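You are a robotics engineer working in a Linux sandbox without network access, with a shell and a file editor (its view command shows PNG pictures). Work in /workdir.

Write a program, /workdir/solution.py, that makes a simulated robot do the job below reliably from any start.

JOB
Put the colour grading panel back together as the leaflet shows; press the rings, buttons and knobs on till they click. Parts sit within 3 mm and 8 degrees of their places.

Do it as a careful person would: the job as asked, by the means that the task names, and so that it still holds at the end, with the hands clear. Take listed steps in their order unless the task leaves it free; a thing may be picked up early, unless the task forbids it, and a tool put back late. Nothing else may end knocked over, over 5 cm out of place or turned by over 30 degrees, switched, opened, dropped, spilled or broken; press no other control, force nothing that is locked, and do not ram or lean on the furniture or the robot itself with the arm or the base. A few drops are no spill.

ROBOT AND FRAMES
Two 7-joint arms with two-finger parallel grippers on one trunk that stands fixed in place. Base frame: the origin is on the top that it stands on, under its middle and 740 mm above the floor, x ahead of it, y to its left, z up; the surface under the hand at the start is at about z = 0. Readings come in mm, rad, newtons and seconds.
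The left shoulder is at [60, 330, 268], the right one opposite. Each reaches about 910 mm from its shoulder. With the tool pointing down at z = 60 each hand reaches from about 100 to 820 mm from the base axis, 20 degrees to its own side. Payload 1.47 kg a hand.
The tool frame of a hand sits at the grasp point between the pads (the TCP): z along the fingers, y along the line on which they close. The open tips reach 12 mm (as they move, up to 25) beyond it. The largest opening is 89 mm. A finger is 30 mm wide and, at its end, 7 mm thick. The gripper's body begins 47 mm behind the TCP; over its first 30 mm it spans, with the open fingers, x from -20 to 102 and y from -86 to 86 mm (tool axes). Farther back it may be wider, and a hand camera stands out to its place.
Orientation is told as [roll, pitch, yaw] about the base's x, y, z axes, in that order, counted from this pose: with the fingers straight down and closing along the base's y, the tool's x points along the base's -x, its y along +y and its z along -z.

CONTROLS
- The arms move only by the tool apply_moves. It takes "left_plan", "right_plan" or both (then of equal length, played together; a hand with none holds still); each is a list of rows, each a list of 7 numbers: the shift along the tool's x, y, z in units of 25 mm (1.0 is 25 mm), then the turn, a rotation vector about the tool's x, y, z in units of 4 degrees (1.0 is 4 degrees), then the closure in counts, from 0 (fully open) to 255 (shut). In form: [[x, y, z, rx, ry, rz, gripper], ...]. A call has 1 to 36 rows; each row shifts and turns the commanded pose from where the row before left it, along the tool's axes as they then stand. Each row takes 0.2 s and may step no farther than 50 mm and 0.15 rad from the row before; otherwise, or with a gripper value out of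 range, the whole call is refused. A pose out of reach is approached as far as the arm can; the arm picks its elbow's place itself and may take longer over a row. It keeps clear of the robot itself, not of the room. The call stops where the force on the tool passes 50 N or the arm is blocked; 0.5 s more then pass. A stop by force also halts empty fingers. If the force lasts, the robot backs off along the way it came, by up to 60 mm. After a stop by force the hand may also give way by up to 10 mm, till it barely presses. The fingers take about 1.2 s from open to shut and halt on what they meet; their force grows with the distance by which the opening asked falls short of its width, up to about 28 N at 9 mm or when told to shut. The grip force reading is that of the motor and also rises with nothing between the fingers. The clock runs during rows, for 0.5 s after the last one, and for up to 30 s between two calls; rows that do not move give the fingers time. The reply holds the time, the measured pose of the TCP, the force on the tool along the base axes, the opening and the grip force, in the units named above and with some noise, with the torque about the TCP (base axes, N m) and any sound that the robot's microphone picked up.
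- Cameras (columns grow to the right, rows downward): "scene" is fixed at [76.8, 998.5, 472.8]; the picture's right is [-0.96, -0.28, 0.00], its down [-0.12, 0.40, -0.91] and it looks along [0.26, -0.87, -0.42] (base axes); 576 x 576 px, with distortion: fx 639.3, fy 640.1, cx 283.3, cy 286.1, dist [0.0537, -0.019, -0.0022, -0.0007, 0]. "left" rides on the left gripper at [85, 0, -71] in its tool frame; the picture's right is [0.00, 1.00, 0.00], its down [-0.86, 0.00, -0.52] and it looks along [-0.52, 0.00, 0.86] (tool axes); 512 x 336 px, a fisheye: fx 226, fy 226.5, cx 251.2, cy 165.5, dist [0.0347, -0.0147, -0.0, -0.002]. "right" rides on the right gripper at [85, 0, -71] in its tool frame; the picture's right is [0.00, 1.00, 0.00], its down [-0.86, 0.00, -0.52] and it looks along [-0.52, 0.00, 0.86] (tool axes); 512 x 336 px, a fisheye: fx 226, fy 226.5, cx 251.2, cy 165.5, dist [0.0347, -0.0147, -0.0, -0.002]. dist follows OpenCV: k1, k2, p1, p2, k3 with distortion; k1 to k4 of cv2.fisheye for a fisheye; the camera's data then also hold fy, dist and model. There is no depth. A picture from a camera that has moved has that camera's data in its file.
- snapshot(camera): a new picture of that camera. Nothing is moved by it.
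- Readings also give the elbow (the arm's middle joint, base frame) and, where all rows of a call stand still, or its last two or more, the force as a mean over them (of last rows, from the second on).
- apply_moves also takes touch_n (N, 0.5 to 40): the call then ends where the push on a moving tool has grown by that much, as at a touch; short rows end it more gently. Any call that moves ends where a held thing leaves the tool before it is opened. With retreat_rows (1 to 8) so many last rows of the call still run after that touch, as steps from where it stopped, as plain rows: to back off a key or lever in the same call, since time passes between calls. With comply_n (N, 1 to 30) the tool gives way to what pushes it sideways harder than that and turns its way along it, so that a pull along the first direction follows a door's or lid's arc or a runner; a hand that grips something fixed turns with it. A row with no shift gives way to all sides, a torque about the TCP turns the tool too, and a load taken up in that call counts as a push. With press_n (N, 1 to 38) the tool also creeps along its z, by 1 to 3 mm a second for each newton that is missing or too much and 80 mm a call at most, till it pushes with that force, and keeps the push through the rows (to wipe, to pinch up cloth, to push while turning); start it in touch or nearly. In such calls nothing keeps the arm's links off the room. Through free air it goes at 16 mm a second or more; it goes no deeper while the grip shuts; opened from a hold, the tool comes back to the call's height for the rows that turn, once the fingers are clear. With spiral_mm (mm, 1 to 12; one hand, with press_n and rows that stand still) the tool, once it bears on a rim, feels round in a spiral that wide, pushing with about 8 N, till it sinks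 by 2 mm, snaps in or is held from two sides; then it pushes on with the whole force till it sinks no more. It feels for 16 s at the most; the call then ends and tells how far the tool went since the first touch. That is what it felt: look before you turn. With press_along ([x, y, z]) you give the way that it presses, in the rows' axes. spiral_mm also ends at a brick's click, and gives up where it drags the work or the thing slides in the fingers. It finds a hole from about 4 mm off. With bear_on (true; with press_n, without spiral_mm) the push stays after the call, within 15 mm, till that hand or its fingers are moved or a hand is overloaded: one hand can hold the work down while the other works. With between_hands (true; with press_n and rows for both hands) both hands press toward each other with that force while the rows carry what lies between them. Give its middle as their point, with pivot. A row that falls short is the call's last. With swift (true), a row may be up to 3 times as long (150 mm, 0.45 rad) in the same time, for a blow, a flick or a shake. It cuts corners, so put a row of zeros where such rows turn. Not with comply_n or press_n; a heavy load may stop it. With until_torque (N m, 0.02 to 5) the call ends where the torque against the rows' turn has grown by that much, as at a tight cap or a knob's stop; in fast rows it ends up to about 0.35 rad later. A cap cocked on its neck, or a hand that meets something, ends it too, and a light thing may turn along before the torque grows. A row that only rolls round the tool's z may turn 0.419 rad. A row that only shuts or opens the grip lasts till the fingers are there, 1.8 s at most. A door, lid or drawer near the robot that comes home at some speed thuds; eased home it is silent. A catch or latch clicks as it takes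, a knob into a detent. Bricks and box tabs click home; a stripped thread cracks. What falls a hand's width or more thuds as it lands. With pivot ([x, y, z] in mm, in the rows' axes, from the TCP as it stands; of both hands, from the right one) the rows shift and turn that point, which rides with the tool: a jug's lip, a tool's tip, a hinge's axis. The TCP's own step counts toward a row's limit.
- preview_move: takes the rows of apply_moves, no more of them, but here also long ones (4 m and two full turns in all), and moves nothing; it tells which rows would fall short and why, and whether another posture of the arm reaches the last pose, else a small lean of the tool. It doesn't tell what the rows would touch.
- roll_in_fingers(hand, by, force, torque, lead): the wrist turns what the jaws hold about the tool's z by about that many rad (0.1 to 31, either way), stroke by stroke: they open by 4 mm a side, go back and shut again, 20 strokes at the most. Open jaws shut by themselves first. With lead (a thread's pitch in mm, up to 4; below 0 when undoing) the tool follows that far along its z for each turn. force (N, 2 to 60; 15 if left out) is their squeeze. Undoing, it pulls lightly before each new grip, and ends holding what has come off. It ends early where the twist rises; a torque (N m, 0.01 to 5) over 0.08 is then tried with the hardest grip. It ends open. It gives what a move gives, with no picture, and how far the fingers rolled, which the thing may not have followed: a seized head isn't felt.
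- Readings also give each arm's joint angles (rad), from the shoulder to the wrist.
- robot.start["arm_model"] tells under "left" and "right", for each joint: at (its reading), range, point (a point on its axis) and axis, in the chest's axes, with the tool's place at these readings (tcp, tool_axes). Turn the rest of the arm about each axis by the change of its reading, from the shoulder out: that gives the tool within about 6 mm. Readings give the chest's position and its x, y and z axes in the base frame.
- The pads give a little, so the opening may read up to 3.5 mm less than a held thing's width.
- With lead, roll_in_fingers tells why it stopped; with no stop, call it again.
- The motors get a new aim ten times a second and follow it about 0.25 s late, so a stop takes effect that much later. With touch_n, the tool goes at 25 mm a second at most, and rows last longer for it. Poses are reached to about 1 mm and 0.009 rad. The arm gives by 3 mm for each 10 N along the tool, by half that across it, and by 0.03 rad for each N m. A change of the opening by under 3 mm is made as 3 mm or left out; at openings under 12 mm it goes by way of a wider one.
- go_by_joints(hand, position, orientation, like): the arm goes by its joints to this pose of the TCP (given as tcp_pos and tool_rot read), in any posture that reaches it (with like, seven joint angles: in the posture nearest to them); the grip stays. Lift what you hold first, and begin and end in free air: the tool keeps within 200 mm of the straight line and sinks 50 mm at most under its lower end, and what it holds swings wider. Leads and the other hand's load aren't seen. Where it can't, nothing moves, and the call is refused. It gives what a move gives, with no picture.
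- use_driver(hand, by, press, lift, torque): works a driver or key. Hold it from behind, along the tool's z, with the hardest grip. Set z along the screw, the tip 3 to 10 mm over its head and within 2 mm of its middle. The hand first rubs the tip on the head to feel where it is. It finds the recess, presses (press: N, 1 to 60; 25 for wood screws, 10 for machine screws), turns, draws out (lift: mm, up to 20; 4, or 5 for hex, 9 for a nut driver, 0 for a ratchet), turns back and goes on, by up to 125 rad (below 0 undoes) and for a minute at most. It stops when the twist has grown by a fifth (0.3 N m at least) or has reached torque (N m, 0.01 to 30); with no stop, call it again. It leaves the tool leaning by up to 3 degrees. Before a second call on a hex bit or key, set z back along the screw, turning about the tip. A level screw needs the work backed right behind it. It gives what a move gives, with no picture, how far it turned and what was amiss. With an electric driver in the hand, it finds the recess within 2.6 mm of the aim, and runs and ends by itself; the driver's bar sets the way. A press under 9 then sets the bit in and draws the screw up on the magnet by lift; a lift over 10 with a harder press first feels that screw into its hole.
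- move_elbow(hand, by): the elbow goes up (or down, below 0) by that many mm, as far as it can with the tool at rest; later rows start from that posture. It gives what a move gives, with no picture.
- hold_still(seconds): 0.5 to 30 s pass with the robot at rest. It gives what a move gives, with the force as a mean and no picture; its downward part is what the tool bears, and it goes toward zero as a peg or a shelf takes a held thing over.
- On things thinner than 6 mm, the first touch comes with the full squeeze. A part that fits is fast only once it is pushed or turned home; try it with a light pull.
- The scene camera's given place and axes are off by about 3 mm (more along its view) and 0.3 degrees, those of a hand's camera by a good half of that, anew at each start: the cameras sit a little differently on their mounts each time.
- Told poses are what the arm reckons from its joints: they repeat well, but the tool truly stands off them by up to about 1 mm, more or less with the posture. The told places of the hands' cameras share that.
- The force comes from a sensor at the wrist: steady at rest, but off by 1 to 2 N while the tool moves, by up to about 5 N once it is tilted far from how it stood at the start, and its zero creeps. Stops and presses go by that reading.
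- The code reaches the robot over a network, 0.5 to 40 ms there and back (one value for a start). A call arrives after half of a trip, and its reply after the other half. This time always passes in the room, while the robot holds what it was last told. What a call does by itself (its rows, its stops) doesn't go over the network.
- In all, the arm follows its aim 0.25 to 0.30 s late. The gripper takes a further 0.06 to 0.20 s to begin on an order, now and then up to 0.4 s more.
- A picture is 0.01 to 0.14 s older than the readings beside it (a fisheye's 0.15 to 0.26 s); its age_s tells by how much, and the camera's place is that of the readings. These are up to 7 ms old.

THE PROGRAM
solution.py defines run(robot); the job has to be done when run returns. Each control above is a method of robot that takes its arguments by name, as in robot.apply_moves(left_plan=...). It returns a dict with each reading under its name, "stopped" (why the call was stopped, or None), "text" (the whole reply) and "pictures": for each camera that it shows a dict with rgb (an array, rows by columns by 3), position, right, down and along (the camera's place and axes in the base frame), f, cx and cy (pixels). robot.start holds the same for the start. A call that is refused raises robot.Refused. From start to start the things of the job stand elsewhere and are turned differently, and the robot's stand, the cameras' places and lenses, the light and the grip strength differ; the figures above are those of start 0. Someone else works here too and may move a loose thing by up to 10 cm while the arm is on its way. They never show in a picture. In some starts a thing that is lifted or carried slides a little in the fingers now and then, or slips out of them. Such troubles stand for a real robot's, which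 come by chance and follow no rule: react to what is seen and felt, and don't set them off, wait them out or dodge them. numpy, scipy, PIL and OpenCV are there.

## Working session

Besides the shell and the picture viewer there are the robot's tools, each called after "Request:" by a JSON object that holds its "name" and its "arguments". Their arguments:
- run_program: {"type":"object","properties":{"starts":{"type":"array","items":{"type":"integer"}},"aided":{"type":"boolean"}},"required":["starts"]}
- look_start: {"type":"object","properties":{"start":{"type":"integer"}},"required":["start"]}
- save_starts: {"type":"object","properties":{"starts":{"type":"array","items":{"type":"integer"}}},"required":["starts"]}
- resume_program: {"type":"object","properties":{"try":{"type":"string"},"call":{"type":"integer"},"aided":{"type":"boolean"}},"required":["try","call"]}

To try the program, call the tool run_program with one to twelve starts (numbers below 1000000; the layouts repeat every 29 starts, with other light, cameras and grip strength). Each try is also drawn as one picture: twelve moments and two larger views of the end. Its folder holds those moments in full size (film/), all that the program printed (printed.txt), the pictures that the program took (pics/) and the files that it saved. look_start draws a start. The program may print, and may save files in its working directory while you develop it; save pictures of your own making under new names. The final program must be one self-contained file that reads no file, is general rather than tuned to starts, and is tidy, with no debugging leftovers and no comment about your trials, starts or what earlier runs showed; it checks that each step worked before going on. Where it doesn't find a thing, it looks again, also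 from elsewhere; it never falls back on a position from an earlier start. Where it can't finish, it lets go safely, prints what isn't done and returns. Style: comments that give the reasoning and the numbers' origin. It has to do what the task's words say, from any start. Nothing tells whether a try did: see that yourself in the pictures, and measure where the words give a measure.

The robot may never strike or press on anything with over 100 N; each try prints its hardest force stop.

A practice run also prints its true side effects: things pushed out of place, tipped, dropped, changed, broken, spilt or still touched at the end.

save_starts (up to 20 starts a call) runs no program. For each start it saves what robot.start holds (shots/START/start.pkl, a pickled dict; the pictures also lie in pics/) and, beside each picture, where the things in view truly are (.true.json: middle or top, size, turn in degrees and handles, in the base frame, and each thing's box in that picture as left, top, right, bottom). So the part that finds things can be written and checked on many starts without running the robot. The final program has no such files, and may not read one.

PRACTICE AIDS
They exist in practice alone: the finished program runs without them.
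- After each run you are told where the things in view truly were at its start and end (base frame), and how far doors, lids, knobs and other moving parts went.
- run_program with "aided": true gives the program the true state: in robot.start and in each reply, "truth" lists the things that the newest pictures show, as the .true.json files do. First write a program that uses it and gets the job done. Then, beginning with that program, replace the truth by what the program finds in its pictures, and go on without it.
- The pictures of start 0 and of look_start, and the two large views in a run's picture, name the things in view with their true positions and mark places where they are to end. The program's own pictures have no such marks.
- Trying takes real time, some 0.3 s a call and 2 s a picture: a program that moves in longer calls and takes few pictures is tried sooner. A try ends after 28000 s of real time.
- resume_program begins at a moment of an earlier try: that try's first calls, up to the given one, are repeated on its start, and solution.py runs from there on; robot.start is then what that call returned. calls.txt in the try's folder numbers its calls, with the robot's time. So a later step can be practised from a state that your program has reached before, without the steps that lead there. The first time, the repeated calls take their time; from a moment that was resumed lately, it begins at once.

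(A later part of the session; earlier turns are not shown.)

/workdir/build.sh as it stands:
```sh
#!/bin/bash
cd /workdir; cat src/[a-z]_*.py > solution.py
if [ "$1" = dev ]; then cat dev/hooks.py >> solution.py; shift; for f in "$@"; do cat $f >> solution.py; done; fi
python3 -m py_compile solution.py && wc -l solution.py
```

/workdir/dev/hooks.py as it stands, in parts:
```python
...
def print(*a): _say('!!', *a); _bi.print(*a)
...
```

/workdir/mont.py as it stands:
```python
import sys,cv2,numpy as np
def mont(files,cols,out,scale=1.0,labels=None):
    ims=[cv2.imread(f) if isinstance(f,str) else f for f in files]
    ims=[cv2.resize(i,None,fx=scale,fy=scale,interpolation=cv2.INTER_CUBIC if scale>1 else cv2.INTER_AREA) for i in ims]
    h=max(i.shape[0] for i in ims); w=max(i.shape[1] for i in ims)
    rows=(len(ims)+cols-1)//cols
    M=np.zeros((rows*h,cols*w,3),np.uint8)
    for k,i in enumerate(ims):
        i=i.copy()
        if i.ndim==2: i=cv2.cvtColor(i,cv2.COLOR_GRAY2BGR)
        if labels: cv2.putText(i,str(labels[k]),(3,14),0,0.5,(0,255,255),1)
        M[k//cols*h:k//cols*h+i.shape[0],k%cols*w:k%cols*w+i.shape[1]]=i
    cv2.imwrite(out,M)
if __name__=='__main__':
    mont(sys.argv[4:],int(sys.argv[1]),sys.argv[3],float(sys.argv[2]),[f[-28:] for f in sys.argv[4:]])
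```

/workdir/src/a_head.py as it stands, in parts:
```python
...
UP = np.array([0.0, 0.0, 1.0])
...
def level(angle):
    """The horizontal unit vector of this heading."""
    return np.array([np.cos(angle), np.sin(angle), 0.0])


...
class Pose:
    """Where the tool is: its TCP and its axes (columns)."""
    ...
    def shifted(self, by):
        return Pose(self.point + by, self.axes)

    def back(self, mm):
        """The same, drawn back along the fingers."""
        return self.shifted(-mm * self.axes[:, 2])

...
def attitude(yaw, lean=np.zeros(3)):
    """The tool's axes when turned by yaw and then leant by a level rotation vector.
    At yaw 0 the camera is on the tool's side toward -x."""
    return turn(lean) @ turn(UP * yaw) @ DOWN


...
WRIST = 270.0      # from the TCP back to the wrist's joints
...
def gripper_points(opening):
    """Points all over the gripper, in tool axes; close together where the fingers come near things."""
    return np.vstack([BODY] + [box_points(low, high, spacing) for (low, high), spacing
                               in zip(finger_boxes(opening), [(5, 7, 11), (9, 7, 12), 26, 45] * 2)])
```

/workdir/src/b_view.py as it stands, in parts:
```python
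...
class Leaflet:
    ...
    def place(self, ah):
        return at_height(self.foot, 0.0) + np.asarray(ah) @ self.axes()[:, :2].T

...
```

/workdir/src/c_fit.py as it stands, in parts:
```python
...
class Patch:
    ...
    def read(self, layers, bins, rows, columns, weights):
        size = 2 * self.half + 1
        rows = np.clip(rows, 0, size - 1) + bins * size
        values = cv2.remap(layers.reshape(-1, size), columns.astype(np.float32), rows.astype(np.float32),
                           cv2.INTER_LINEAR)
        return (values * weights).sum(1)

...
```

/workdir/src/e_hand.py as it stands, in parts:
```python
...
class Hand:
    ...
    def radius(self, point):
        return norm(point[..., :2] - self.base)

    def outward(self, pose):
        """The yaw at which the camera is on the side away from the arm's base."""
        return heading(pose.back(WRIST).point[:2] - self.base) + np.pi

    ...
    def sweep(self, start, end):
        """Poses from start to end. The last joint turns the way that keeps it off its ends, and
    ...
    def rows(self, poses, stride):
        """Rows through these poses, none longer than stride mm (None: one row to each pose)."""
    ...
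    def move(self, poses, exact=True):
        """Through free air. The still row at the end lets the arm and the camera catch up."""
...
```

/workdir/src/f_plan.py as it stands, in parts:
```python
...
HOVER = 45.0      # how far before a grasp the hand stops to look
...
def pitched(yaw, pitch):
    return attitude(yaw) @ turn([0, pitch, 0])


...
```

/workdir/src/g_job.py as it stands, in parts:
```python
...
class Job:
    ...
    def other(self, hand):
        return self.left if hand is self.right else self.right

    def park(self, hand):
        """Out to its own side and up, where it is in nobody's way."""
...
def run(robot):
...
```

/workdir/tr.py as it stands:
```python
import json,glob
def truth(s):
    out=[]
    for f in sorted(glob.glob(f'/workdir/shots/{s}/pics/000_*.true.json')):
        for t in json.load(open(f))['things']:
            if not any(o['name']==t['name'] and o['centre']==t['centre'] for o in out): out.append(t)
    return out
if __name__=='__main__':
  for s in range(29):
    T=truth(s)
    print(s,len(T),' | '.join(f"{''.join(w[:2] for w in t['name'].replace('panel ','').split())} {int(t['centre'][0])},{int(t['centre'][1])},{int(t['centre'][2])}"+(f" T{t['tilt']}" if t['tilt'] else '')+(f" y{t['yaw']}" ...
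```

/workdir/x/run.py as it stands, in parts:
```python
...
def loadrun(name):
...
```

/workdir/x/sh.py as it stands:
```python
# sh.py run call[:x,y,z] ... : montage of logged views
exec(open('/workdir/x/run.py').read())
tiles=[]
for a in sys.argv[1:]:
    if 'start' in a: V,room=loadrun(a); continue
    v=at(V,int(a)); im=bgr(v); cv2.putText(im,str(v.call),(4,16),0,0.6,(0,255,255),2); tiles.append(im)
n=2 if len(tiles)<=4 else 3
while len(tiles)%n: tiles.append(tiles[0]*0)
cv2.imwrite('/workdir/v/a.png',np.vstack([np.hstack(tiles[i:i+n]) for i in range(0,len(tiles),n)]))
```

View /workdir/runs/015_start17/film.png

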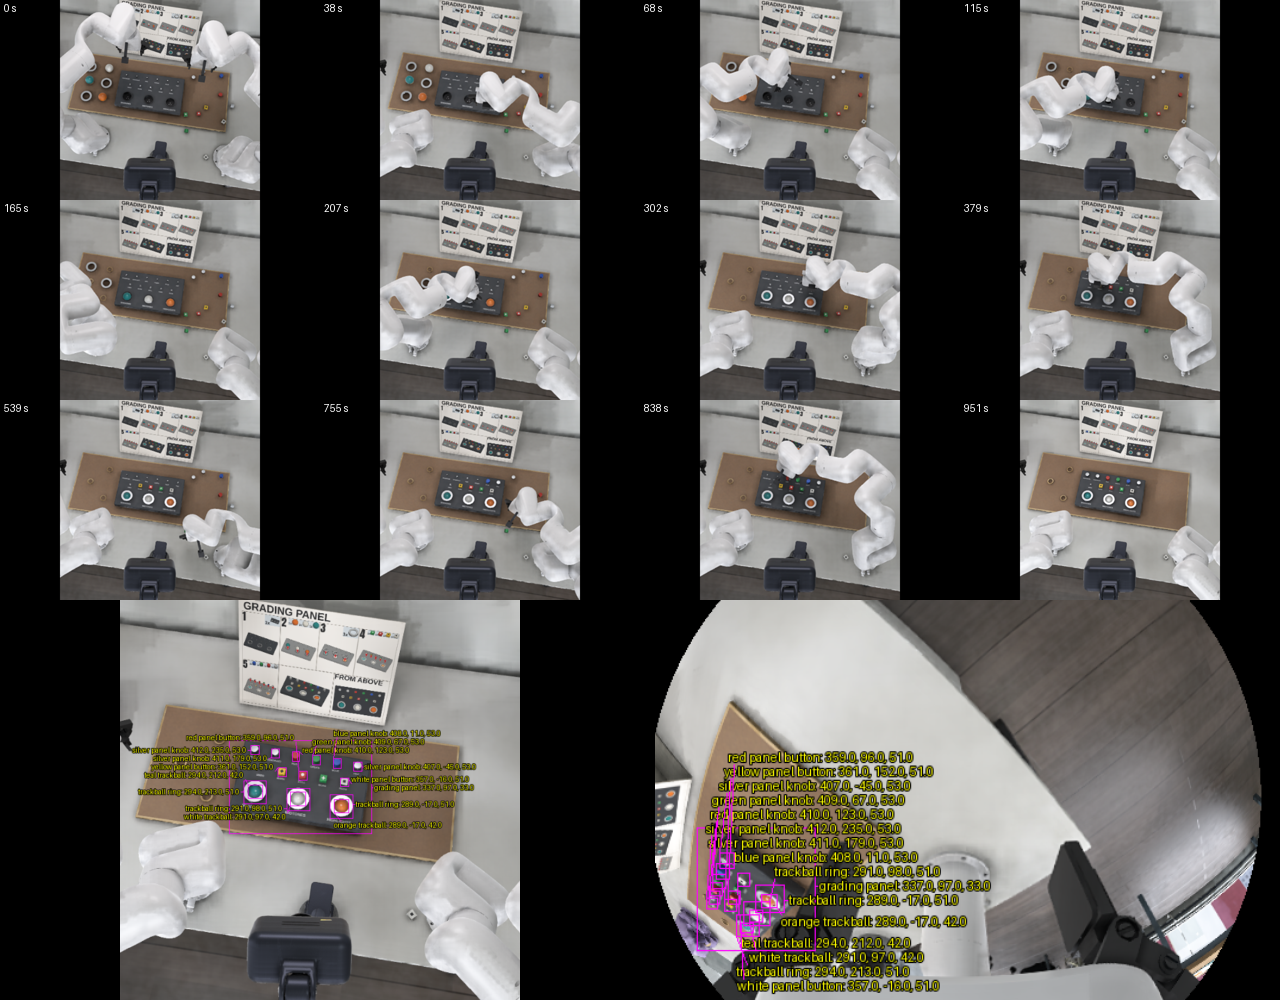

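```bash
cd /workdir && cat dev/x2.py; grep -n "!!" runs/015_start19/log.txt | cut -c1-120 | head -40; grep "loose:" runs/015_start19/log.txt | grep -o "^\[[^]]*\]\|<green knob[^>]*>" | paste -sd' ' | cut -c1-1500; cat runs/015_start19/printed.txt | tail -5 | cut -c1-400
```

```text
def experiment(robot):
    job=Job(robot); h=job.right; job.park(job.left); rng=np.random.default_rng(1); out=[]
    for hd in (0.0,1.0):
        p=Pose(at_height(h.base+level(hd)[:2]*250,110.0),attitude(np.pi+hd)); job.park(h); h.move(h.sweep(h.aim,p),exact=False)
        n=0
        while n<450:
            r=rng.uniform(95,200); a=hd+rng.uniform(-.4,.4); pitch=np.radians(rng.uniform(-30,62)); yaw=rng.uniform(-np.pi,np.pi)
            ax=pitched(yaw,pitch); pose=Pose(at_height(h.base+level(a)[:2]*r,6.0)-ax[:,2]*22,ax)
            w=pose.back(WRIST).point
            if h.radius(w)<170: continue
            n+=1
            hov=pose.back(HOVER); top=hov.shifted(UP*max(110-hov.point[2],0))
            poses=h.sweep(h.aim,top)+[hov,pose]; poses=poses[::-(len(poses)//36+1)][::-1]
            t=robot.r.preview_move(right_plan=h.rows(poses,None))['text']
            out.append((pose.point,pose.axes,len(poses),t))
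    _pk.dump(out,open('prev.pkl','wb')); _pk.dump(robot.start['arm_model'],open('model.pkl','wb'))
112:[ 297.4 #200] !! green button: the fingers met something on the way down
121:[ 326.9 #216] !! green button: the fingers met something on the way down
130:[ 357.0 #232] !! green button: the fingers met something on the way down
139:[ 381.6 #248] !! green button: the fingers met something on the way down
150:[ 400.1 #264] !! green button: the fingers met something on the way down
162:[ 430.1 #283] !! green button: the fingers met something on the way down
172:[ 460.1 #300] !! green button: the fingers met something on the way down
181:[ 484.3 #315] !! green button: the fingers met something on the way down
190:[ 502.6 #329] !! green button: the fingers met something on the way down
260:[ 643.8 #424] !! green button: the fingers met something on the way down
268:[ 673.0 #440] !! green button: the fingers met something on the way down
276:[ 697.1 #455] !! green button: the fingers met something on the way down
284:[ 724.4 #471] !! green button: the fingers met something on the way down
292:[ 753.9 #487] !! green button: the fingers met something on the way down
300:[ 784.0 #503] !! green button: the fingers met something on the way down
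308:[ 807.9 #518] !! green button: the fingers met something on the way down
319:[ 826.1 #534] !! green button: the fingers met something on the way down
328:[ 855.9 #551] !! green button: the fingers met something on the way down
350:[ 890.2 #576] !! green button: the fingers met something on the way down
359:[ 919.9 #593] !! green button: the fingers met something on the way down
407:[1045.5 #674] !! green knob: the green knob is no longer where it was
624:[1522.3 #1005] !! Not done: green knob
625:[1522.3 #1005] !! clock 1522 calls 1005 pics 238 real 2697 cpu 138
[  69.8 #44] <green knob [ 172.7 -417.2    8.5] T0 sh0.41 ld6 pr1.26> [1055.6 #680] [1057.6 #683] [1061.2 #686] [1065.5 #689] [1068.3 #692] [1085.0 #704] [1102.9 #713] [1115.4 #719] [1118.7 #722] [1124.2 #725] [1127.7 #728] [1133.4 #731] [1137.2 #734] [1140.4 #737] [1142.7 #740] [1147.5 #743] [1150.8 #746] [1153.7 #749] [1156.3 #752] [1169.8 #756] [1175.0 #759] [1177.6 #762] [1189.2 #766] [1192.3 #769] [1197.4 #772] [1200.7 #775] [1205.7 #778] [1208.3 #781] [1211.2 #784] [1213.4 #787] [1217.5 #790] [1220.0 #793] [1222.2 #796] [1224.4 #799] [1237.2 #803] [1242.4 #806] [1245.2 #809] [1348.9 #885] [1365.4 #896] [1376.8 #902] [1379.3 #905] [1384.3 #908] [1387.5 #911] [1392.7 #914] [1395.1 #917] [1398.2 #920] [1400.4 #923] [1404.4 #926] [1406.8 #929] [1408.9 #932] [1411.0 #935] [1423.8 #939] [1428.7 #942] [1431.2 #945] [1441.9 #949] [1444.5 #952] [1449.6 #955] [1452.7 #958] [1457.8 #961] [1460.2 #964] [1463.2 #967] [1465.4 #970] [1469.4 #973] [1471.7 #976] [1474.1 #979] [1476.2 #982] [1488.8 #986] [1493.7 #989] [1496.1 #992]
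green button: the fingers met something on the way down
green button: the fingers met something on the way down
green knob: the green knob is no longer where it was
Not done: green knob
clock 1522 calls 1005 pics 238 real 2697 cpu 138
```

View /workdir/runs/015_start19/film.png

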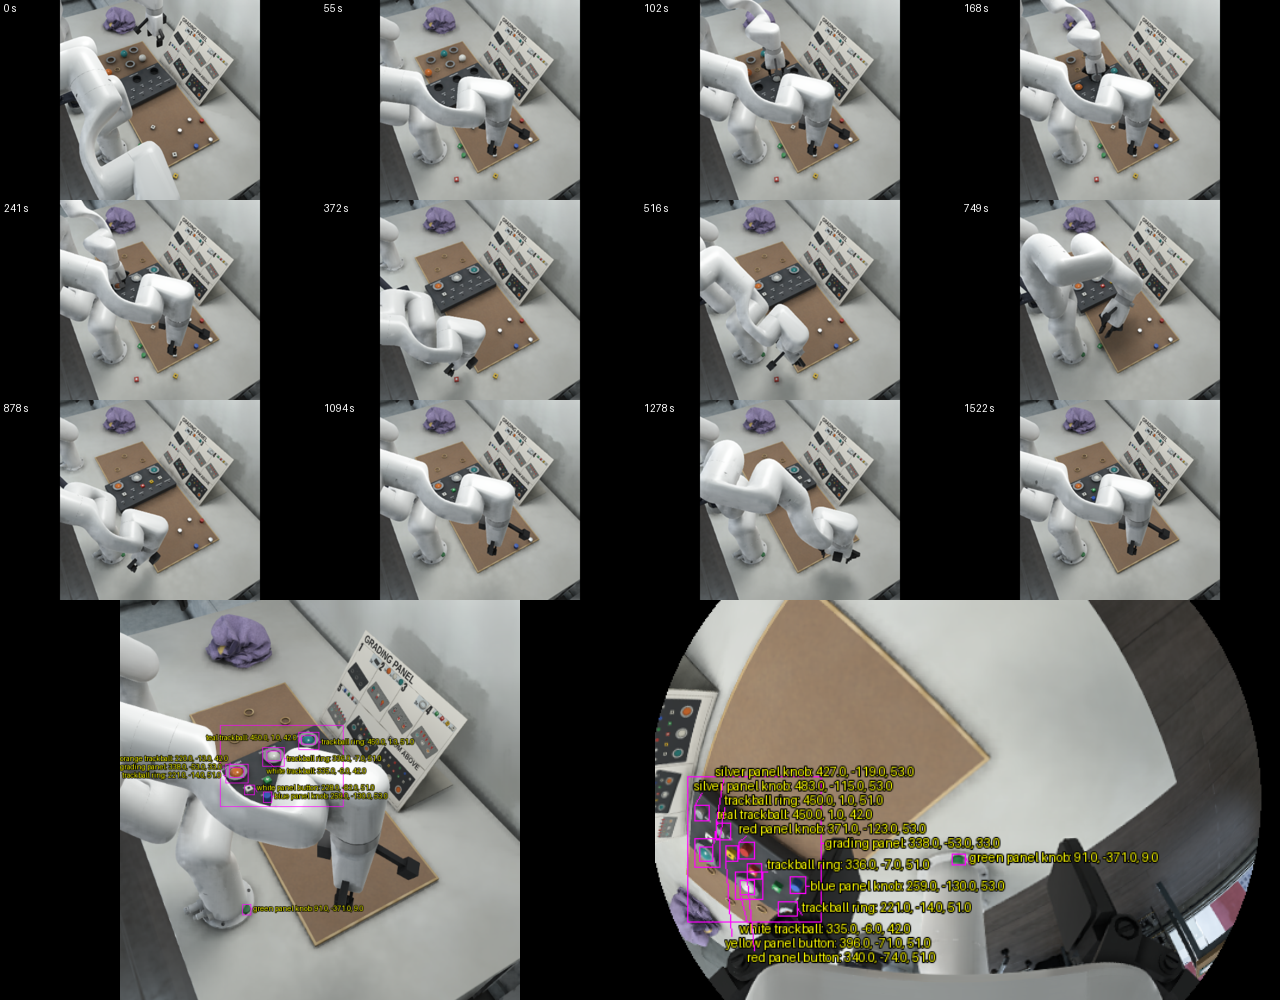

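```bash
cd /workdir && sed -n 104,135p runs/015_start19/log.txt | grep -v shows | cut -c1-240; python3 - <<'E'
exec(open('/workdir/x/run.py').read())
V,room=loadrun('015_start19')
last=None
for v in V:
    T=[t for t in (v.d['truth'] or []) if 'green' in t['name']]
    if T:
        s=str([(t['name'],t['centre'],t['tilt']) for t in T])
        if s!=last: print(v.call,s)
        last=s
print(room.mat.middle,np.degrees(room.mat.yaw))
E
```

```text
[ 284.8 #189] insert right <seat white button 112> -> True (0.2s)
[ 289.6 #191] go right -> <[ 230.4 -316.3  107.5] y33 l14> [-0.4, -0.8, 0.4, 3.0, 0.4, 1.2, 2.2] (0.0s)
[ 291.1 #194] go right -> <[ 210.6 -355.9  107.5] y33 l14> [-0.5, -0.9, 0.3, 3.0, 0.3, 1.2, 2.1] (0.0s)
[ 291.1 #195] examine right <green button [ 177.7 -369.3   10.9] T138 sh0.13 ld4 pr0.77> -> <green button [ 176.5 -368.9   10.6] T36 sh0.27 ld35 pr0.77> (1.1s)
[ 291.1 #195]   TRUE green panel knob [173.0, -418.0, 9.0] T 0
[ 291.1 #196]   preview right hand would fall short: row 24 (row 24: the arm would meet the robot's body; short by 17.0 mm and 0.0 rad; no clear posture reaches the last pose
[ 293.9 #198] go right -> <grasp <[ 179.9 -367.9   34.7] y22 l30> w19.0 o32.0 dFalse> [-0.6, -0.5, 0.7, 2.9, 0.2, 1.1, 2.6] (0.2s)
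[ 297.4 #200]   call right {'touch_n': 4.5} [181.4, -367.0, 39.2] F [0.1, 0.2, 1.9] w 31.9 stopped in row 12 (right hand): the force on the tool changed by as much as was asked; the commanded pose now 
[ 297.4 #200] !! green button: the fingers met something on the way down
[ 306.7 #205] unwind right <[ 260. -520.  260.] y136 l0> -> None [-0.6, -0.7, -0.2, 2.6, -0.1, 1.3, 0.1] (0.0s)
[ 306.7 #205] recover right <seat green button 56> -> None (0.0s)
[ 311.5 #207] go right -> <[ 182.1 -444.5  107.5] y-74 l14> [-0.0, -0.9, -0.7, 3.0, -0.6, 1.3, -2.0] (0.0s)
[ 313.0 #210] go right -> <[ 123.8 -483.9  107.5] y-74 l14> [-0.3, -1.1, -0.8, 3.0, -0.8, 1.4, -2.2] (0.0s)
[ 313.0 #211] examine right <green button [ 176.5 -368.9   10.6] T36 sh0.27 ld56 pr0.77> -> <green button [ 177.5 -369.1   10.9] T41 sh0.28 ld0 pr0.77> (1.0s)
[ 313.0 #211]   TRUE green panel knob [173.0, -418.0, 9.0] T 0
[ 323.5 #214] go right -> <grasp <[ 189.6 -364.2   33.7] y20 l50> w19.0 o26.0 dFalse> [0.1, 0.1, -0.0, 2.6, -0.2, 1.3, 3.1] (0.6s)
[ 326.9 #216]   call right {'touch_n': 4.5} [194.0, -363.2, 37.3] F [0.7, 0.3, 0.7] w 26.4 stopped in row 12 (right hand): the force on the tool changed by as much as was asked; the commanded pose now 
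[ 326.9 #216] !! green button: the fingers met something on the way down
[ 337.4 #221] unwind right <[ 260. -520.  260.] y136 l0> -> None [-0.6, -0.7, -0.2, 2.6, -0.1, 1.3, 0.1] (0.0s)
[ 337.4 #221] recover right <seat green button 56> -> None (0.0s)
[ 342.3 #223] go right -> <[ 183.1 -444.7  107.5] y-74 l14> [-0.0, -0.9, -0.7, 3.0, -0.6, 1.3, -2.0] (0.0s)
[ 343.6 #226] go right -> <[ 159.9 -471.8  107.5] y-73 l14> [-0.1, -1.0, -0.8, 3.0, -0.7, 1.4, -2.1] (0.0s)
[ 343.6 #227] examine right <green button [ 177.1 -369.2   10.7] T38 sh0.28 ld50 pr0.77> -> <green button [ 177.4 -369.4   10.9] T43 sh0.28 ld14 pr0.77> (1.0s)
[ 343.6 #227]   TRUE green panel knob [91.0, -371.0, 9.0] T 0
[ 353.5 #230] go right -> <grasp <[ 179.6 -368.6   32.9] y20 l30> w19.0 o32.0 dFalse> [-0.7, -0.6, 0.8, 2.9, 0.2, 1.1, 2.6] (0.6s)
[ 357.0 #232]   call right {'touch_n': 4.5} [182.3, -368.6, 38.9] F [0.2, -0.4, 1.1] w 31.5 stopped in row 12 (right hand): the force on the tool changed by as much as was asked; the commanded pose now 
[ 357.0 #232] !! green button: the fingers met something on the way down
[ 366.0 #237] unwind right <[ 260. -520.  260.] y136 l0> -> None [-0.6, -0.7, -0.2, 2.6, -0.1, 1.3, 0.1] (0.0s)
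[ 366.0 #237] recover right <seat green button 56> -> None (0.0s)
[ 370.9 #239] go right -> <[ 183.3 -444.6  107.5] y-74 l14> [-0.0, -0.9, -0.7, 3.0, -0.6, 1.3, -2.0] (0.0s)
[ 372.3 #242] go right -> <[ 124.2 -485.3  107.5] y-74 l14> [-0.3, -1.1, -0.8, 3.0, -0.8, 1.4, -2.2] (0.0s)
[ 372.3 #243] examine right <green button [ 177.4 -369.1   11.1] T43 sh0.24 ld42 pr0.77> -> <green button [ 175.6 -370.2    9.4] T19 sh0.26 ld0 pr0.77> (1.0s)
3 [('green panel knob', [173.0, -418.0, 9.0], 0)]
18 [('green panel button', [178.0, -370.0, 11.0], 37)]
20 [('green panel knob', [173.0, -418.0, 9.0], 0)]
31 [('green panel button', [178.0, -370.0, 11.0], 37)]
34 [('green panel knob', [173.0, -418.0, 9.0], 0)]
44 [('green panel knob', [173.0, -418.0, 9.0], 0), ('green panel button', [178.0, -370.0, 11.0], 37)]
113 [('green panel knob', [173.0, -418.0, 9.0], 0), ('green panel button', [178.0, -370.0, 11.0], 36)]
125 [('green panel knob', [173.0, -418.0, 9.0], 0), ('green panel button', [178.0, -370.0, 10.0], 36)]
175 [('green panel knob', [173.0, -418.0, 9.0], 0)]
178 [('green panel knob', [173.0, -418.0, 9.0], 0), ('green panel button', [178.0, -370.0, 10.0], 36)]
184 [('green panel knob', [173.0, -418.0, 9.0], 0)]
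224 [('green panel knob', [91.0, -371.0, 9.0], 0)]
340 [('green panel button', [178.0, -370.0, 10.0], 36)]
351 [('green panel knob', [91.0, -371.0, 9.0], 0)]
368 [('green panel knob', [91.0, -371.0, 9.0], 0), ('green panel button', [177.0, -370.0, 10.0], 36)]
377 [('green panel knob', [91.0, -371.0, 9.0], 0)]
385 [('green panel knob', [91.0, -371.0, 9.0], 0), ('green panel button', [177.0, -370.0, 10.0], 35)]
394 [('green panel knob', [91.0, -371.0, 9.0], 0)]
405 [('green panel button', [177.0, -370.0, 10.0], 35)]
408 [('green panel knob', [91.0, -371.0, 9.0], 0)]
411 [('green panel button', [177.0, -370.0, 10.0], 35)]
414 [('green panel knob', [91.0, -371.0, 9.0], 0)]
417 [('green panel knob', [91.0, -371.0, 9.0], 0), ('green panel button', [177.0, -370.0, 10.0], 35)]
454 [('green panel button', [177.0, -370.0, 10.0], 35)]
463 [('green panel knob', [91.0, -371.0, 9.0], 0), ('green panel button', [177.0, -370.0, 10.0], 35)]
527 [('green panel knob', [91.0, -371.0, 9.0], 0)]
533 [('green panel knob', [91.0, -371.0, 9.0], 0), ('green panel button', [177.0, -370.0, 10.0], 35)]
559 [('green panel knob', [91.0, -371.0, 9.0], 0)]
565 [('green panel button', [177.0, -370.0, 10.0], 35)]
568 [('green panel knob', [91.0, -371.0, 9.0], 0), ('green panel button', [177.0, -370.0, 10.0], 35)]
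575 [('green panel knob', [91.0, -371.0, 9.0], 0)]
584 [('green panel knob', [91.0, -371.0, 9.0], 0), ('green panel button', [177.0, -370.0, 10.0], 35)]
623 [('green panel knob', [91.0, -371.0, 9.0], 0), ('green panel button', [351.0, -313.0, 16.0], 0)]
632 [('green panel knob', [91.0, -371.0, 9.0], 0)]
640 [('green panel knob', [91.0, -371.0, 9.0], 0), ('green panel button', [284.0, -78.0, 51.0], 0)]
643 [('green panel button', [284.0, -78.0, 51.0], 0)]
649 [('green panel knob', [91.0, -371.0, 9.0], 0)]
657 [('green panel button', [284.0, -78.0, 51.0], 0)]
660 [('green panel knob', [91.0, -371.0, 9.0], 0), ('green panel button', [284.0, -78.0, 51.0], 0)]
666 [('green panel knob', [91.0, -371.0, 9.0], 0)]
674 [('green panel knob', [91.0, -371.0, 9.0], 0), ('green panel button', [284.0, -78.0, 51.0], 0)]
694 [('green panel knob', [91.0, -371.0, 9.0], 0)]
696 [('green panel knob', [91.0, -371.0, 9.0], 0), ('green panel button', [284.0, -78.0, 51.0], 0)]
698 [('green panel knob', [91.0, -371.0, 9.0], 0)]
702 [('green panel button', [284.0, -78.0, 51.0], 0)]
704 [('green panel knob', [91.0, -371.0, 9.0], 0)]
769 [('green panel knob', [91.0, -371.0, 9.0], 0), ('green panel button', [284.0, -78.0, 51.0], 0)]
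790 [('green panel knob', [91.0, -371.0, 9.0], 0)]
799 [('green panel knob', [91.0, -371.0, 9.0], 0), ('green panel button', [284.0, -78.0, 51.0], 0)]
813 [('green panel button', [284.0, -78.0, 51.0], 0)]
822 [('green panel knob', [91.0, -371.0, 9.0], 0)]
830 [('green panel knob', [91.0, -371.0, 9.0], 0), ('green panel button', [284.0, -78.0, 51.0], 0)]
839 [('green panel button', [284.0, -78.0, 51.0], 0)]
850 [('green panel knob', [91.0, -371.0, 9.0], 0), ('green panel button', [284.0, -78.0, 51.0], 0)]
856 [('green panel button', [284.0, -78.0, 51.0], 0)]
867 [('green panel knob', [91.0, -371.0, 9.0], 0)]
873 [('green panel button', [284.0, -78.0, 51.0], 0)]
875 [('green panel knob', [91.0, -371.0, 9.0], 0)]
883 [('green panel button', [284.0, -78.0, 51.0], 0)]
885 [('green panel knob', [91.0, -371.0, 9.0], 0)]
952 [('green panel knob', [91.0, -371.0, 9.0], 0), ('green panel button', [284.0, -78.0, 51.0], 0)]
973 [('green panel knob', [91.0, -371.0, 9.0], 0)]
982 [('green panel knob', [91.0, -371.0, 9.0], 0), ('green panel button', [284.0, -78.0, 51.0], 0)]
995 [('green panel knob', [91.0, -371.0, 9.0], 0)]
[360.3304543 -98.5373044] 0.12229424097481137
```

```bash
cd /workdir && python3 x/sh.py 015_start19 195 199 215 231; grep -n "grasp\|touch_n': 4.5" runs/015_start19/log.txt | sed -n 1,200p | awk 'NR>16' | cut -c1-150 | head -60
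```

```text
77:[ 218.8 #150]   call left {'touch_n': 4.5} [361.6, 144.4, 34.4] F [-0.2, 0.0, 0.0] w 71.2 None
78:[ 221.6 #152] pick left <silver ring [361.  145.3  16.8] T0 sh0.50 ld134 pr1.06> <seat silver ring 114> -> <grasp <[361.  145.3  35.7] y52 l0> w58.
96:[ 264.9 #177] go right -> <grasp <[ 296.3 -486.7   39. ] y161 l0> w19.0 o32.0 dTrue> [-0.3, -0.4, -0.3, 2.9, -0.2, 0.6, -0.1] (0.0s)
97:[ 268.1 #179]   call right {'touch_n': 4.5} [296.4, -486.6, 37.8] F [0.1, -0.1, 0.4] w 31.5 None
98:[ 270.4 #181] pick right <white button [ 296.3 -486.7   16.3] T0 sh0.41 ld17 pr0.92> <seat white button 112> -> <grasp <[ 296.3 -486.7   39. ] y161
110:[ 293.9 #198] go right -> <grasp <[ 179.9 -367.9   34.7] y22 l30> w19.0 o32.0 dFalse> [-0.6, -0.5, 0.7, 2.9, 0.2, 1.1, 2.6] (0.2s)
111:[ 297.4 #200]   call right {'touch_n': 4.5} [181.4, -367.0, 39.2] F [0.1, 0.2, 1.9] w 31.9 stopped in row 12 (right hand): the force on the tool c
119:[ 323.5 #214] go right -> <grasp <[ 189.6 -364.2   33.7] y20 l50> w19.0 o26.0 dFalse> [0.1, 0.1, -0.0, 2.6, -0.2, 1.3, 3.1] (0.6s)
120:[ 326.9 #216]   call right {'touch_n': 4.5} [194.0, -363.2, 37.3] F [0.7, 0.3, 0.7] w 26.4 stopped in row 12 (right hand): the force on the tool c
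128:[ 353.5 #230] go right -> <grasp <[ 179.6 -368.6   32.9] y20 l30> w19.0 o32.0 dFalse> [-0.7, -0.6, 0.8, 2.9, 0.2, 1.1, 2.6] (0.6s)
129:[ 357.0 #232]   call right {'touch_n': 4.5} [182.3, -368.6, 38.9] F [0.2, -0.4, 1.1] w 31.5 stopped in row 12 (right hand): the force on the tool 
137:[ 377.6 #245] go right -> <grasp <[ 177.1 -367.6   33.7] y-161 l27> w19.0 o32.0 dFalse> [0.0, -0.5, 0.1, 3.0, -0.2, 1.1, -0.1] (0.7s)
138:[ 381.6 #248]   call right {'touch_n': 4.5} [179.6, -366.4, 37.1] F [-0.2, 0.1, 1.4] w 32.5 stopped in row 9 (right hand): the force on the tool c
148:[ 396.6 #262] go right -> <grasp <[ 189.2 -364.2   33.4] y23 l50> w19.0 o32.0 dFalse> [-0.6, 0.1, 0.7, 2.6, -0.2, 1.3, 3.1] (0.6s)
149:[ 400.1 #264]   call right {'touch_n': 4.5} [194.5, -362.6, 38.2] F [1.0, 0.6, 0.7] w 31.9 stopped in row 12 (right hand): the force on the tool c
160:[ 426.6 #281] go right -> <grasp <[ 189.4 -364.4   33.7] y24 l50> w19.0 o26.0 dFalse> [-0.5, 0.1, 0.6, 2.6, -0.2, 1.3, 3.1] (0.7s)
161:[ 430.1 #283]   call right {'touch_n': 4.5} [193.1, -362.5, 38.2] F [0.7, 0.3, 0.6] w 26.4 stopped in row 12 (right hand): the force on the tool c
170:[ 456.4 #298] go right -> <grasp <[ 179.2 -368.3   32.7] y23 l30> w19.0 o32.0 dFalse> [-0.7, -0.6, 0.8, 2.9, 0.2, 1.1, 2.6] (0.7s)
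171:[ 460.1 #300]   call right {'touch_n': 4.5} [182.3, -367.3, 38.8] F [0.1, -0.4, 1.3] w 32.5 stopped in row 12 (right hand): the force on the tool 
179:[ 480.8 #313] go right -> <grasp <[ 178.2 -368.2   33.2] y-161 l27> w19.0 o26.0 dFalse> [0.0, -0.5, 0.0, 3.0, -0.2, 1.1, -0.2] (0.6s)
180:[ 484.3 #315]   call right {'touch_n': 4.5} [180.4, -367.4, 38.0] F [-0.5, -0.7, 0.8] w 26.0 stopped in row 12 (right hand): the force on the tool
188:[ 498.8 #327] go right -> <grasp <[ 180.3 -367.9   34.9] y22 l30> w19.0 o26.0 dFalse> [-0.8, -0.6, 0.9, 2.9, 0.3, 1.2, 2.5] (0.6s)
189:[ 502.6 #329]   call right {'touch_n': 4.5} [183.7, -367.1, 39.7] F [0.4, -0.7, 1.6] w 26.4 stopped in row 12 (right hand): the force on the tool 
195:[ 518.9 #339] go right -> <grasp <[  97.5 -497.5   31.2] y70 l10> w19.0 o32.0 dFalse> [-1.2, -0.7, -0.4, 3.1, -0.2, 0.9, 0.6] (0.0s)
196:[ 522.2 #341]   call right {'touch_n': 4.5} [98.4, -498.0, 31.8] F [0.0, -0.3, 0.8] w 32.5 None
197:[ 524.3 #343] pick right <red button [  97.2 -498.1    6. ] T0 sh0.49 ld13 pr0.94> <seat red button 0> -> <grasp <[  97.5 -497.5   31.2] y70 l10> 
203:[ 540.3 #353] go right -> <grasp <[ 288.3 -228.    39. ] y151 l0> w19.0 o32.0 dTrue> [0.1, -0.6, 0.4, 3.0, 0.3, 0.7, 0.7] (0.0s)
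204:[ 543.5 #355]   call right {'touch_n': 4.5} [288.2, -228.1, 39.3] F [0.0, -0.5, 0.8] w 32.5 None
205:[ 545.7 #357] pick right <red button [ 288.3 -228.    16.3] T0 sh0.45 ld9 pr1.50> <seat red button 0> -> <grasp <[ 288.3 -228.    39. ] y151 l0> w
214:[ 569.5 #370] go right -> <grasp <[ 253.5 -567.2   28.7] y-147 l0> w19.0 o32.0 dTrue> [-0.4, -0.3, -0.5, 2.8, -0.3, 0.6, -1.3] (0.0s)
215:[ 572.7 #372]   call right {'touch_n': 4.5} [252.9, -567.5, 28.4] F [0.2, -0.4, 0.9] w 31.9 None
216:[ 575.8 #374] pick right <yellow button [ 253.5 -567.2    6. ] T0 sh0.46 ld36 pr1.02> <seat yellow button -56> -> <grasp <[ 253.5 -567.2   28.7] y
226:[ 599.0 #387] go right -> <grasp <[ 277.1 -312.6   39. ] y-145 l0> w19.0 o32.0 dTrue> [-0.0, -0.7, 0.1, 3.1, 0.1, 0.8, -0.6] (0.0s)
227:[ 602.2 #389]   call right {'touch_n': 4.5} [277.6, -312.6, 38.9] F [0.1, -0.3, 0.8] w 32.5 None
228:[ 604.5 #391] pick right <white button [ 277.1 -312.6   16.3] T0 sh0.42 ld19 pr0.91> <seat white button -112> -> <grasp <[ 277.1 -312.6   39. ] y-
258:[ 639.9 #422] go right -> <grasp <[ 179.4 -367.9   32.9] y21 l30> w19.0 o32.0 dFalse> [-1.0, -0.9, 1.2, 2.9, 0.6, 1.3, 2.2] (0.1s)
259:[ 643.8 #424]   call right {'touch_n': 4.5} [182.9, -366.5, 38.7] F [-0.2, -0.2, 1.7] w 32.5 stopped in row 12 (right hand): the force on the tool
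266:[ 669.6 #438] go right -> <grasp <[ 189.3 -364.    33.6] y23 l50> w19.0 o26.0 dFalse> [-0.3, 0.1, 0.4, 2.6, -0.2, 1.3, 3.1] (0.6s)
267:[ 673.0 #440]   call right {'touch_n': 4.5} [194.1, -362.3, 37.6] F [0.9, 0.1, 0.9] w 26.4 stopped in row 12 (right hand): the force on the tool c
274:[ 693.6 #453] go right -> <grasp <[ 175.6 -369.6   32.9] y-160 l20> w19.0 o26.0 dFalse> [-0.0, -0.7, 0.0, 3.1, -0.2, 1.1, -0.3] (0.3s)
275:[ 697.1 #455]   call right {'touch_n': 4.5} [176.9, -369.1, 37.6] F [-0.2, 0.0, 0.3] w 26.0 stopped in row 12 (right hand): the force on the tool 
282:[ 721.0 #469] go right -> <grasp <[ 179.5 -368.    33. ] y20 l30> w19.0 o32.0 dFalse> [-0.7, -0.6, 0.8, 2.9, 0.2, 1.1, 2.6] (0.6s)
283:[ 724.4 #471]   call right {'touch_n': 4.5} [182.5, -367.2, 38.6] F [0.1, -0.6, 1.7] w 32.5 stopped in row 12 (right hand): the force on the tool 
290:[ 750.5 #485] go right -> <grasp <[ 189.5 -364.4   33.7] y20 l50> w19.0 o26.0 dFalse> [0.2, 0.1, -0.1, 2.6, -0.2, 1.3, 3.1] (0.6s)
291:[ 753.9 #487]   call right {'touch_n': 4.5} [193.6, -363.4, 37.7] F [0.6, 0.0, 0.3] w 26.0 stopped in row 12 (right hand): the force on the tool c
298:[ 780.5 #501] go right -> <grasp <[ 179.2 -368.    33. ] y20 l30> w19.0 o32.0 dFalse> [-0.7, -0.6, 0.9, 2.9, 0.2, 1.1, 2.6] (0.7s)
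299:[ 784.0 #503]   call right {'touch_n': 4.5} [181.9, -367.0, 38.3] F [0.1, -0.3, 1.4] w 32.5 stopped in row 12 (right hand): the force on the tool 
306:[ 804.4 #516] go right -> <grasp <[ 178.3 -368.5   32.9] y-160 l27> w19.0 o32.0 dFalse> [0.0, -0.5, 0.0, 3.0, -0.2, 1.1, -0.2] (0.6s)
307:[ 807.9 #518]   call right {'touch_n': 4.5} [180.6, -367.9, 38.8] F [0.2, -0.3, 1.8] w 32.5 stopped in row 12 (right hand): the force on the tool 
317:[ 822.7 #532] go right -> <grasp <[ 188.7 -364.1   33.5] y24 l50> w19.0 o32.0 dFalse> [-0.6, 0.1, 0.8, 2.6, -0.3, 1.3, 3.1] (0.6s)
318:[ 826.1 #534]   call right {'touch_n': 4.5} [193.5, -362.1, 38.2] F [0.6, 0.1, 1.0] w 31.5 stopped in row 12 (right hand): the force on the tool c
326:[ 851.9 #549] go right -> <grasp <[ 180.5 -367.7   34.9] y21 l30> w19.0 o26.0 dFalse> [-0.7, -0.6, 0.8, 2.9, 0.2, 1.1, 2.6] (0.7s)
327:[ 855.9 #551]   call right {'touch_n': 4.5} [182.7, -368.1, 39.0] F [0.2, -0.6, 1.3] w 25.6 stopped in row 12 (right hand): the force on the tool 
348:[ 886.2 #574] go right -> <grasp <[ 179.4 -368.    33. ] y19 l30> w19.0 o32.0 dFalse> [-1.0, -0.9, 1.2, 2.9, 0.6, 1.3, 2.3] (0.1s)
349:[ 890.2 #576]   call right {'touch_n': 4.5} [182.0, -367.1, 38.4] F [-0.2, -0.4, 1.1] w 31.9 stopped in row 12 (right hand): the force on the tool
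357:[ 916.3 #591] go right -> <grasp <[ 189.4 -364.3   33.5] y21 l50> w19.0 o32.0 dFalse> [-0.1, 0.1, 0.2, 2.6, -0.2, 1.3, 3.1] (0.6s)
358:[ 919.9 #593]   call right {'touch_n': 4.5} [193.2, -362.9, 37.5] F [1.1, 0.3, 0.7] w 31.5 stopped in row 12 (right hand): the force on the tool c
366:[ 946.0 #608] go right -> <grasp <[ 180.3 -367.9   34.9] y20 l30> w19.0 o26.0 dFalse> [-0.7, -0.6, 0.8, 2.9, 0.2, 1.1, 2.6] (0.7s)
367:[ 949.5 #610]   call right {'touch_n': 4.5} [180.0, -368.8, 34.5] F [0.6, -0.3, -0.2] w 26.0 None
368:[ 951.8 #612] pick right <green button [ 177.1 -369.5   10.7] T38 sh0.26 ld17 pr0.77> <seat green button 56> -> <grasp <[ 180.3 -367.9   34.9] y20
```

View /workdir/v/a.png

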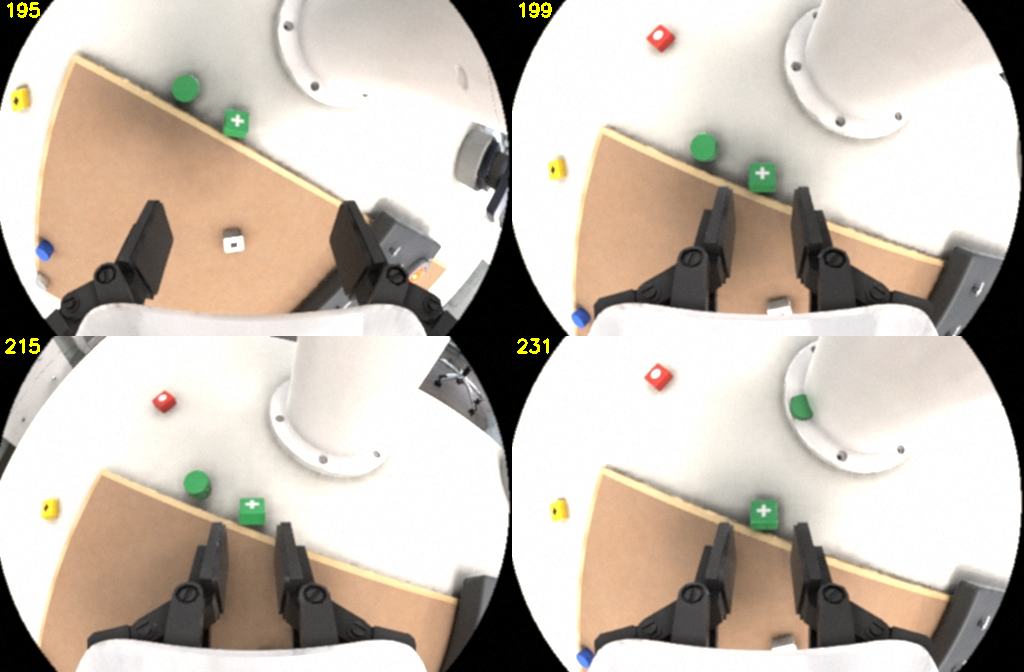

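```bash
cd /workdir && cat > dev/x3.py <<'E'
def experiment(robot):
    job=Job(robot); out=[]
    for h in (job.right,job.left):
        job.park(job.other(h)); job.park(h)
        p=Pose(np.array([300,-200.,150]),attitude(np.pi)); p.axes=attitude(h.outward(p))
        h.move(h.sweep(h.aim,p),exact=False)
        for pt in ([47,-231,6],[91,-371,9],[183,-334,6]):
          if h is job.left and pt[0]==91: continue
          for az in np.radians(np.arange(-90,121,15)):
            for pitch in (-27,-20,20,30,40,50,60):
                for yaw in (az,az+np.pi):
                    ax=pitched(yaw,np.radians(pitch))
                    if -ax[:2,2]@level(az)[:2]<0: continue
                    pose=Pose(np.array(pt)-ax[:,2]*22,ax)
                    if job.right.radius(pose.back(WRIST).point)<175: continue
                    if job.right.radius(pose.place(gripper_points(32))).min()<42: continue
                    hov=pose.back(HOVER); top=hov.shifted(UP*max(110-hov.point[2],0))
                    poses=h.sweep(h.aim,top)+[hov,pose]; poses=poses[::-(len(poses)//36+1)][::-1]
                    t=robot.r.preview_move(**{h.name+'_plan':h.rows(poses,None)})['text']
                    out.append((h.name,pt,round(np.degrees(az)),pitch,len(poses),t))
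    _pk.dump(out,open('prev.pkl','wb'))
E
./build.sh dev dev/x3.py
```

```text
2247 solution.py
```

Request:
{"name": "run_program", "arguments": {"starts": [17], "aided": true}}

```text
start 17: the program ran to its end; ended at 34 s after 290 calls; force stops 0; side effects: none; picture: runs/016_start17/film.png
truly, at the start (base frame, mm): grading panel middle [340.0, 100.0, 33.0], turned -90.0 degrees; teal trackball middle [360.0, 435.0, 33.0], turned -90.0 degrees; white trackball middle [445.0, 345.0, 33.0], turned -90.0 degrees; orange trackball middle [275.0, 345.0, 33.0], turned -90.0 degrees; trackball ring middle [270.0, 435.0, 17.0], turned -90.0 degrees; trackball ring middle [360.0, 345.0, 17.0], turned -90.0 degrees; trackball ring middle [443.0, 448.0, 17.0], turned 29.0 degrees; silver panel knob middle [466.0, -121.0, 19.0], turned 72.0 degrees; silver panel knob middle [337.0, -344.0, 10.0], turned -4.0 degrees; red panel knob middle [387.0, -275.0, 19.0], turned -91.0 degrees; green panel knob middle [165.0, -118.0, 10.0], turned 91.0 degrees; blue panel knob middle [499.0, -272.0, 19.0], turned 74.0 degrees; silver panel knob middle [508.0, -171.0, 19.0], turned -47.0 degrees; white panel button middle [242.0, -304.0, 16.0], turned -29.0 degrees; yellow panel button middle [305.0, -206.0, 16.0], turned -94.0 degrees; red panel button middle [265.0, -171.0, 16.0], turned 108.0 degrees
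truly, at the end (base frame, mm): grading panel middle [340.0, 100.0, 33.0], turned -90.0 degrees; teal trackball middle [360.0, 435.0, 33.0], turned -90.0 degrees; white trackball middle [445.0, 345.0, 33.0], turned -90.0 degrees; orange trackball middle [275.0, 345.0, 33.0], turned -90.0 degrees; trackball ring middle [270.0, 435.0, 17.0], turned -90.0 degrees; trackball ring middle [360.0, 345.0, 17.0], turned -90.0 degrees; trackball ring middle [443.0, 448.0, 17.0], turned 29.0 degrees; silver panel knob middle [466.0, -121.0, 19.0], turned 72.0 degrees; silver panel knob middle [337.0, -344.0, 10.0], turned -4.0 degrees; red panel knob middle [387.0, -275.0, 19.0], turned -91.0 degrees; green panel knob middle [165.0, -118.0, 10.0], turned 91.0 degrees; blue panel knob middle [499.0, -272.0, 19.0], turned 74.0 degrees; silver panel knob middle [508.0, -171.0, 19.0], turned -47.0 degrees; white panel button middle [242.0, -304.0, 16.0], turned -29.0 degrees; yellow panel button middle [305.0, -206.0, 16.0], turned -94.0 degrees; red panel button middle [265.0, -171.0, 16.0], turned 108.0 degrees
clock 29 calls 7 pics 0 real 193 cpu 2
```

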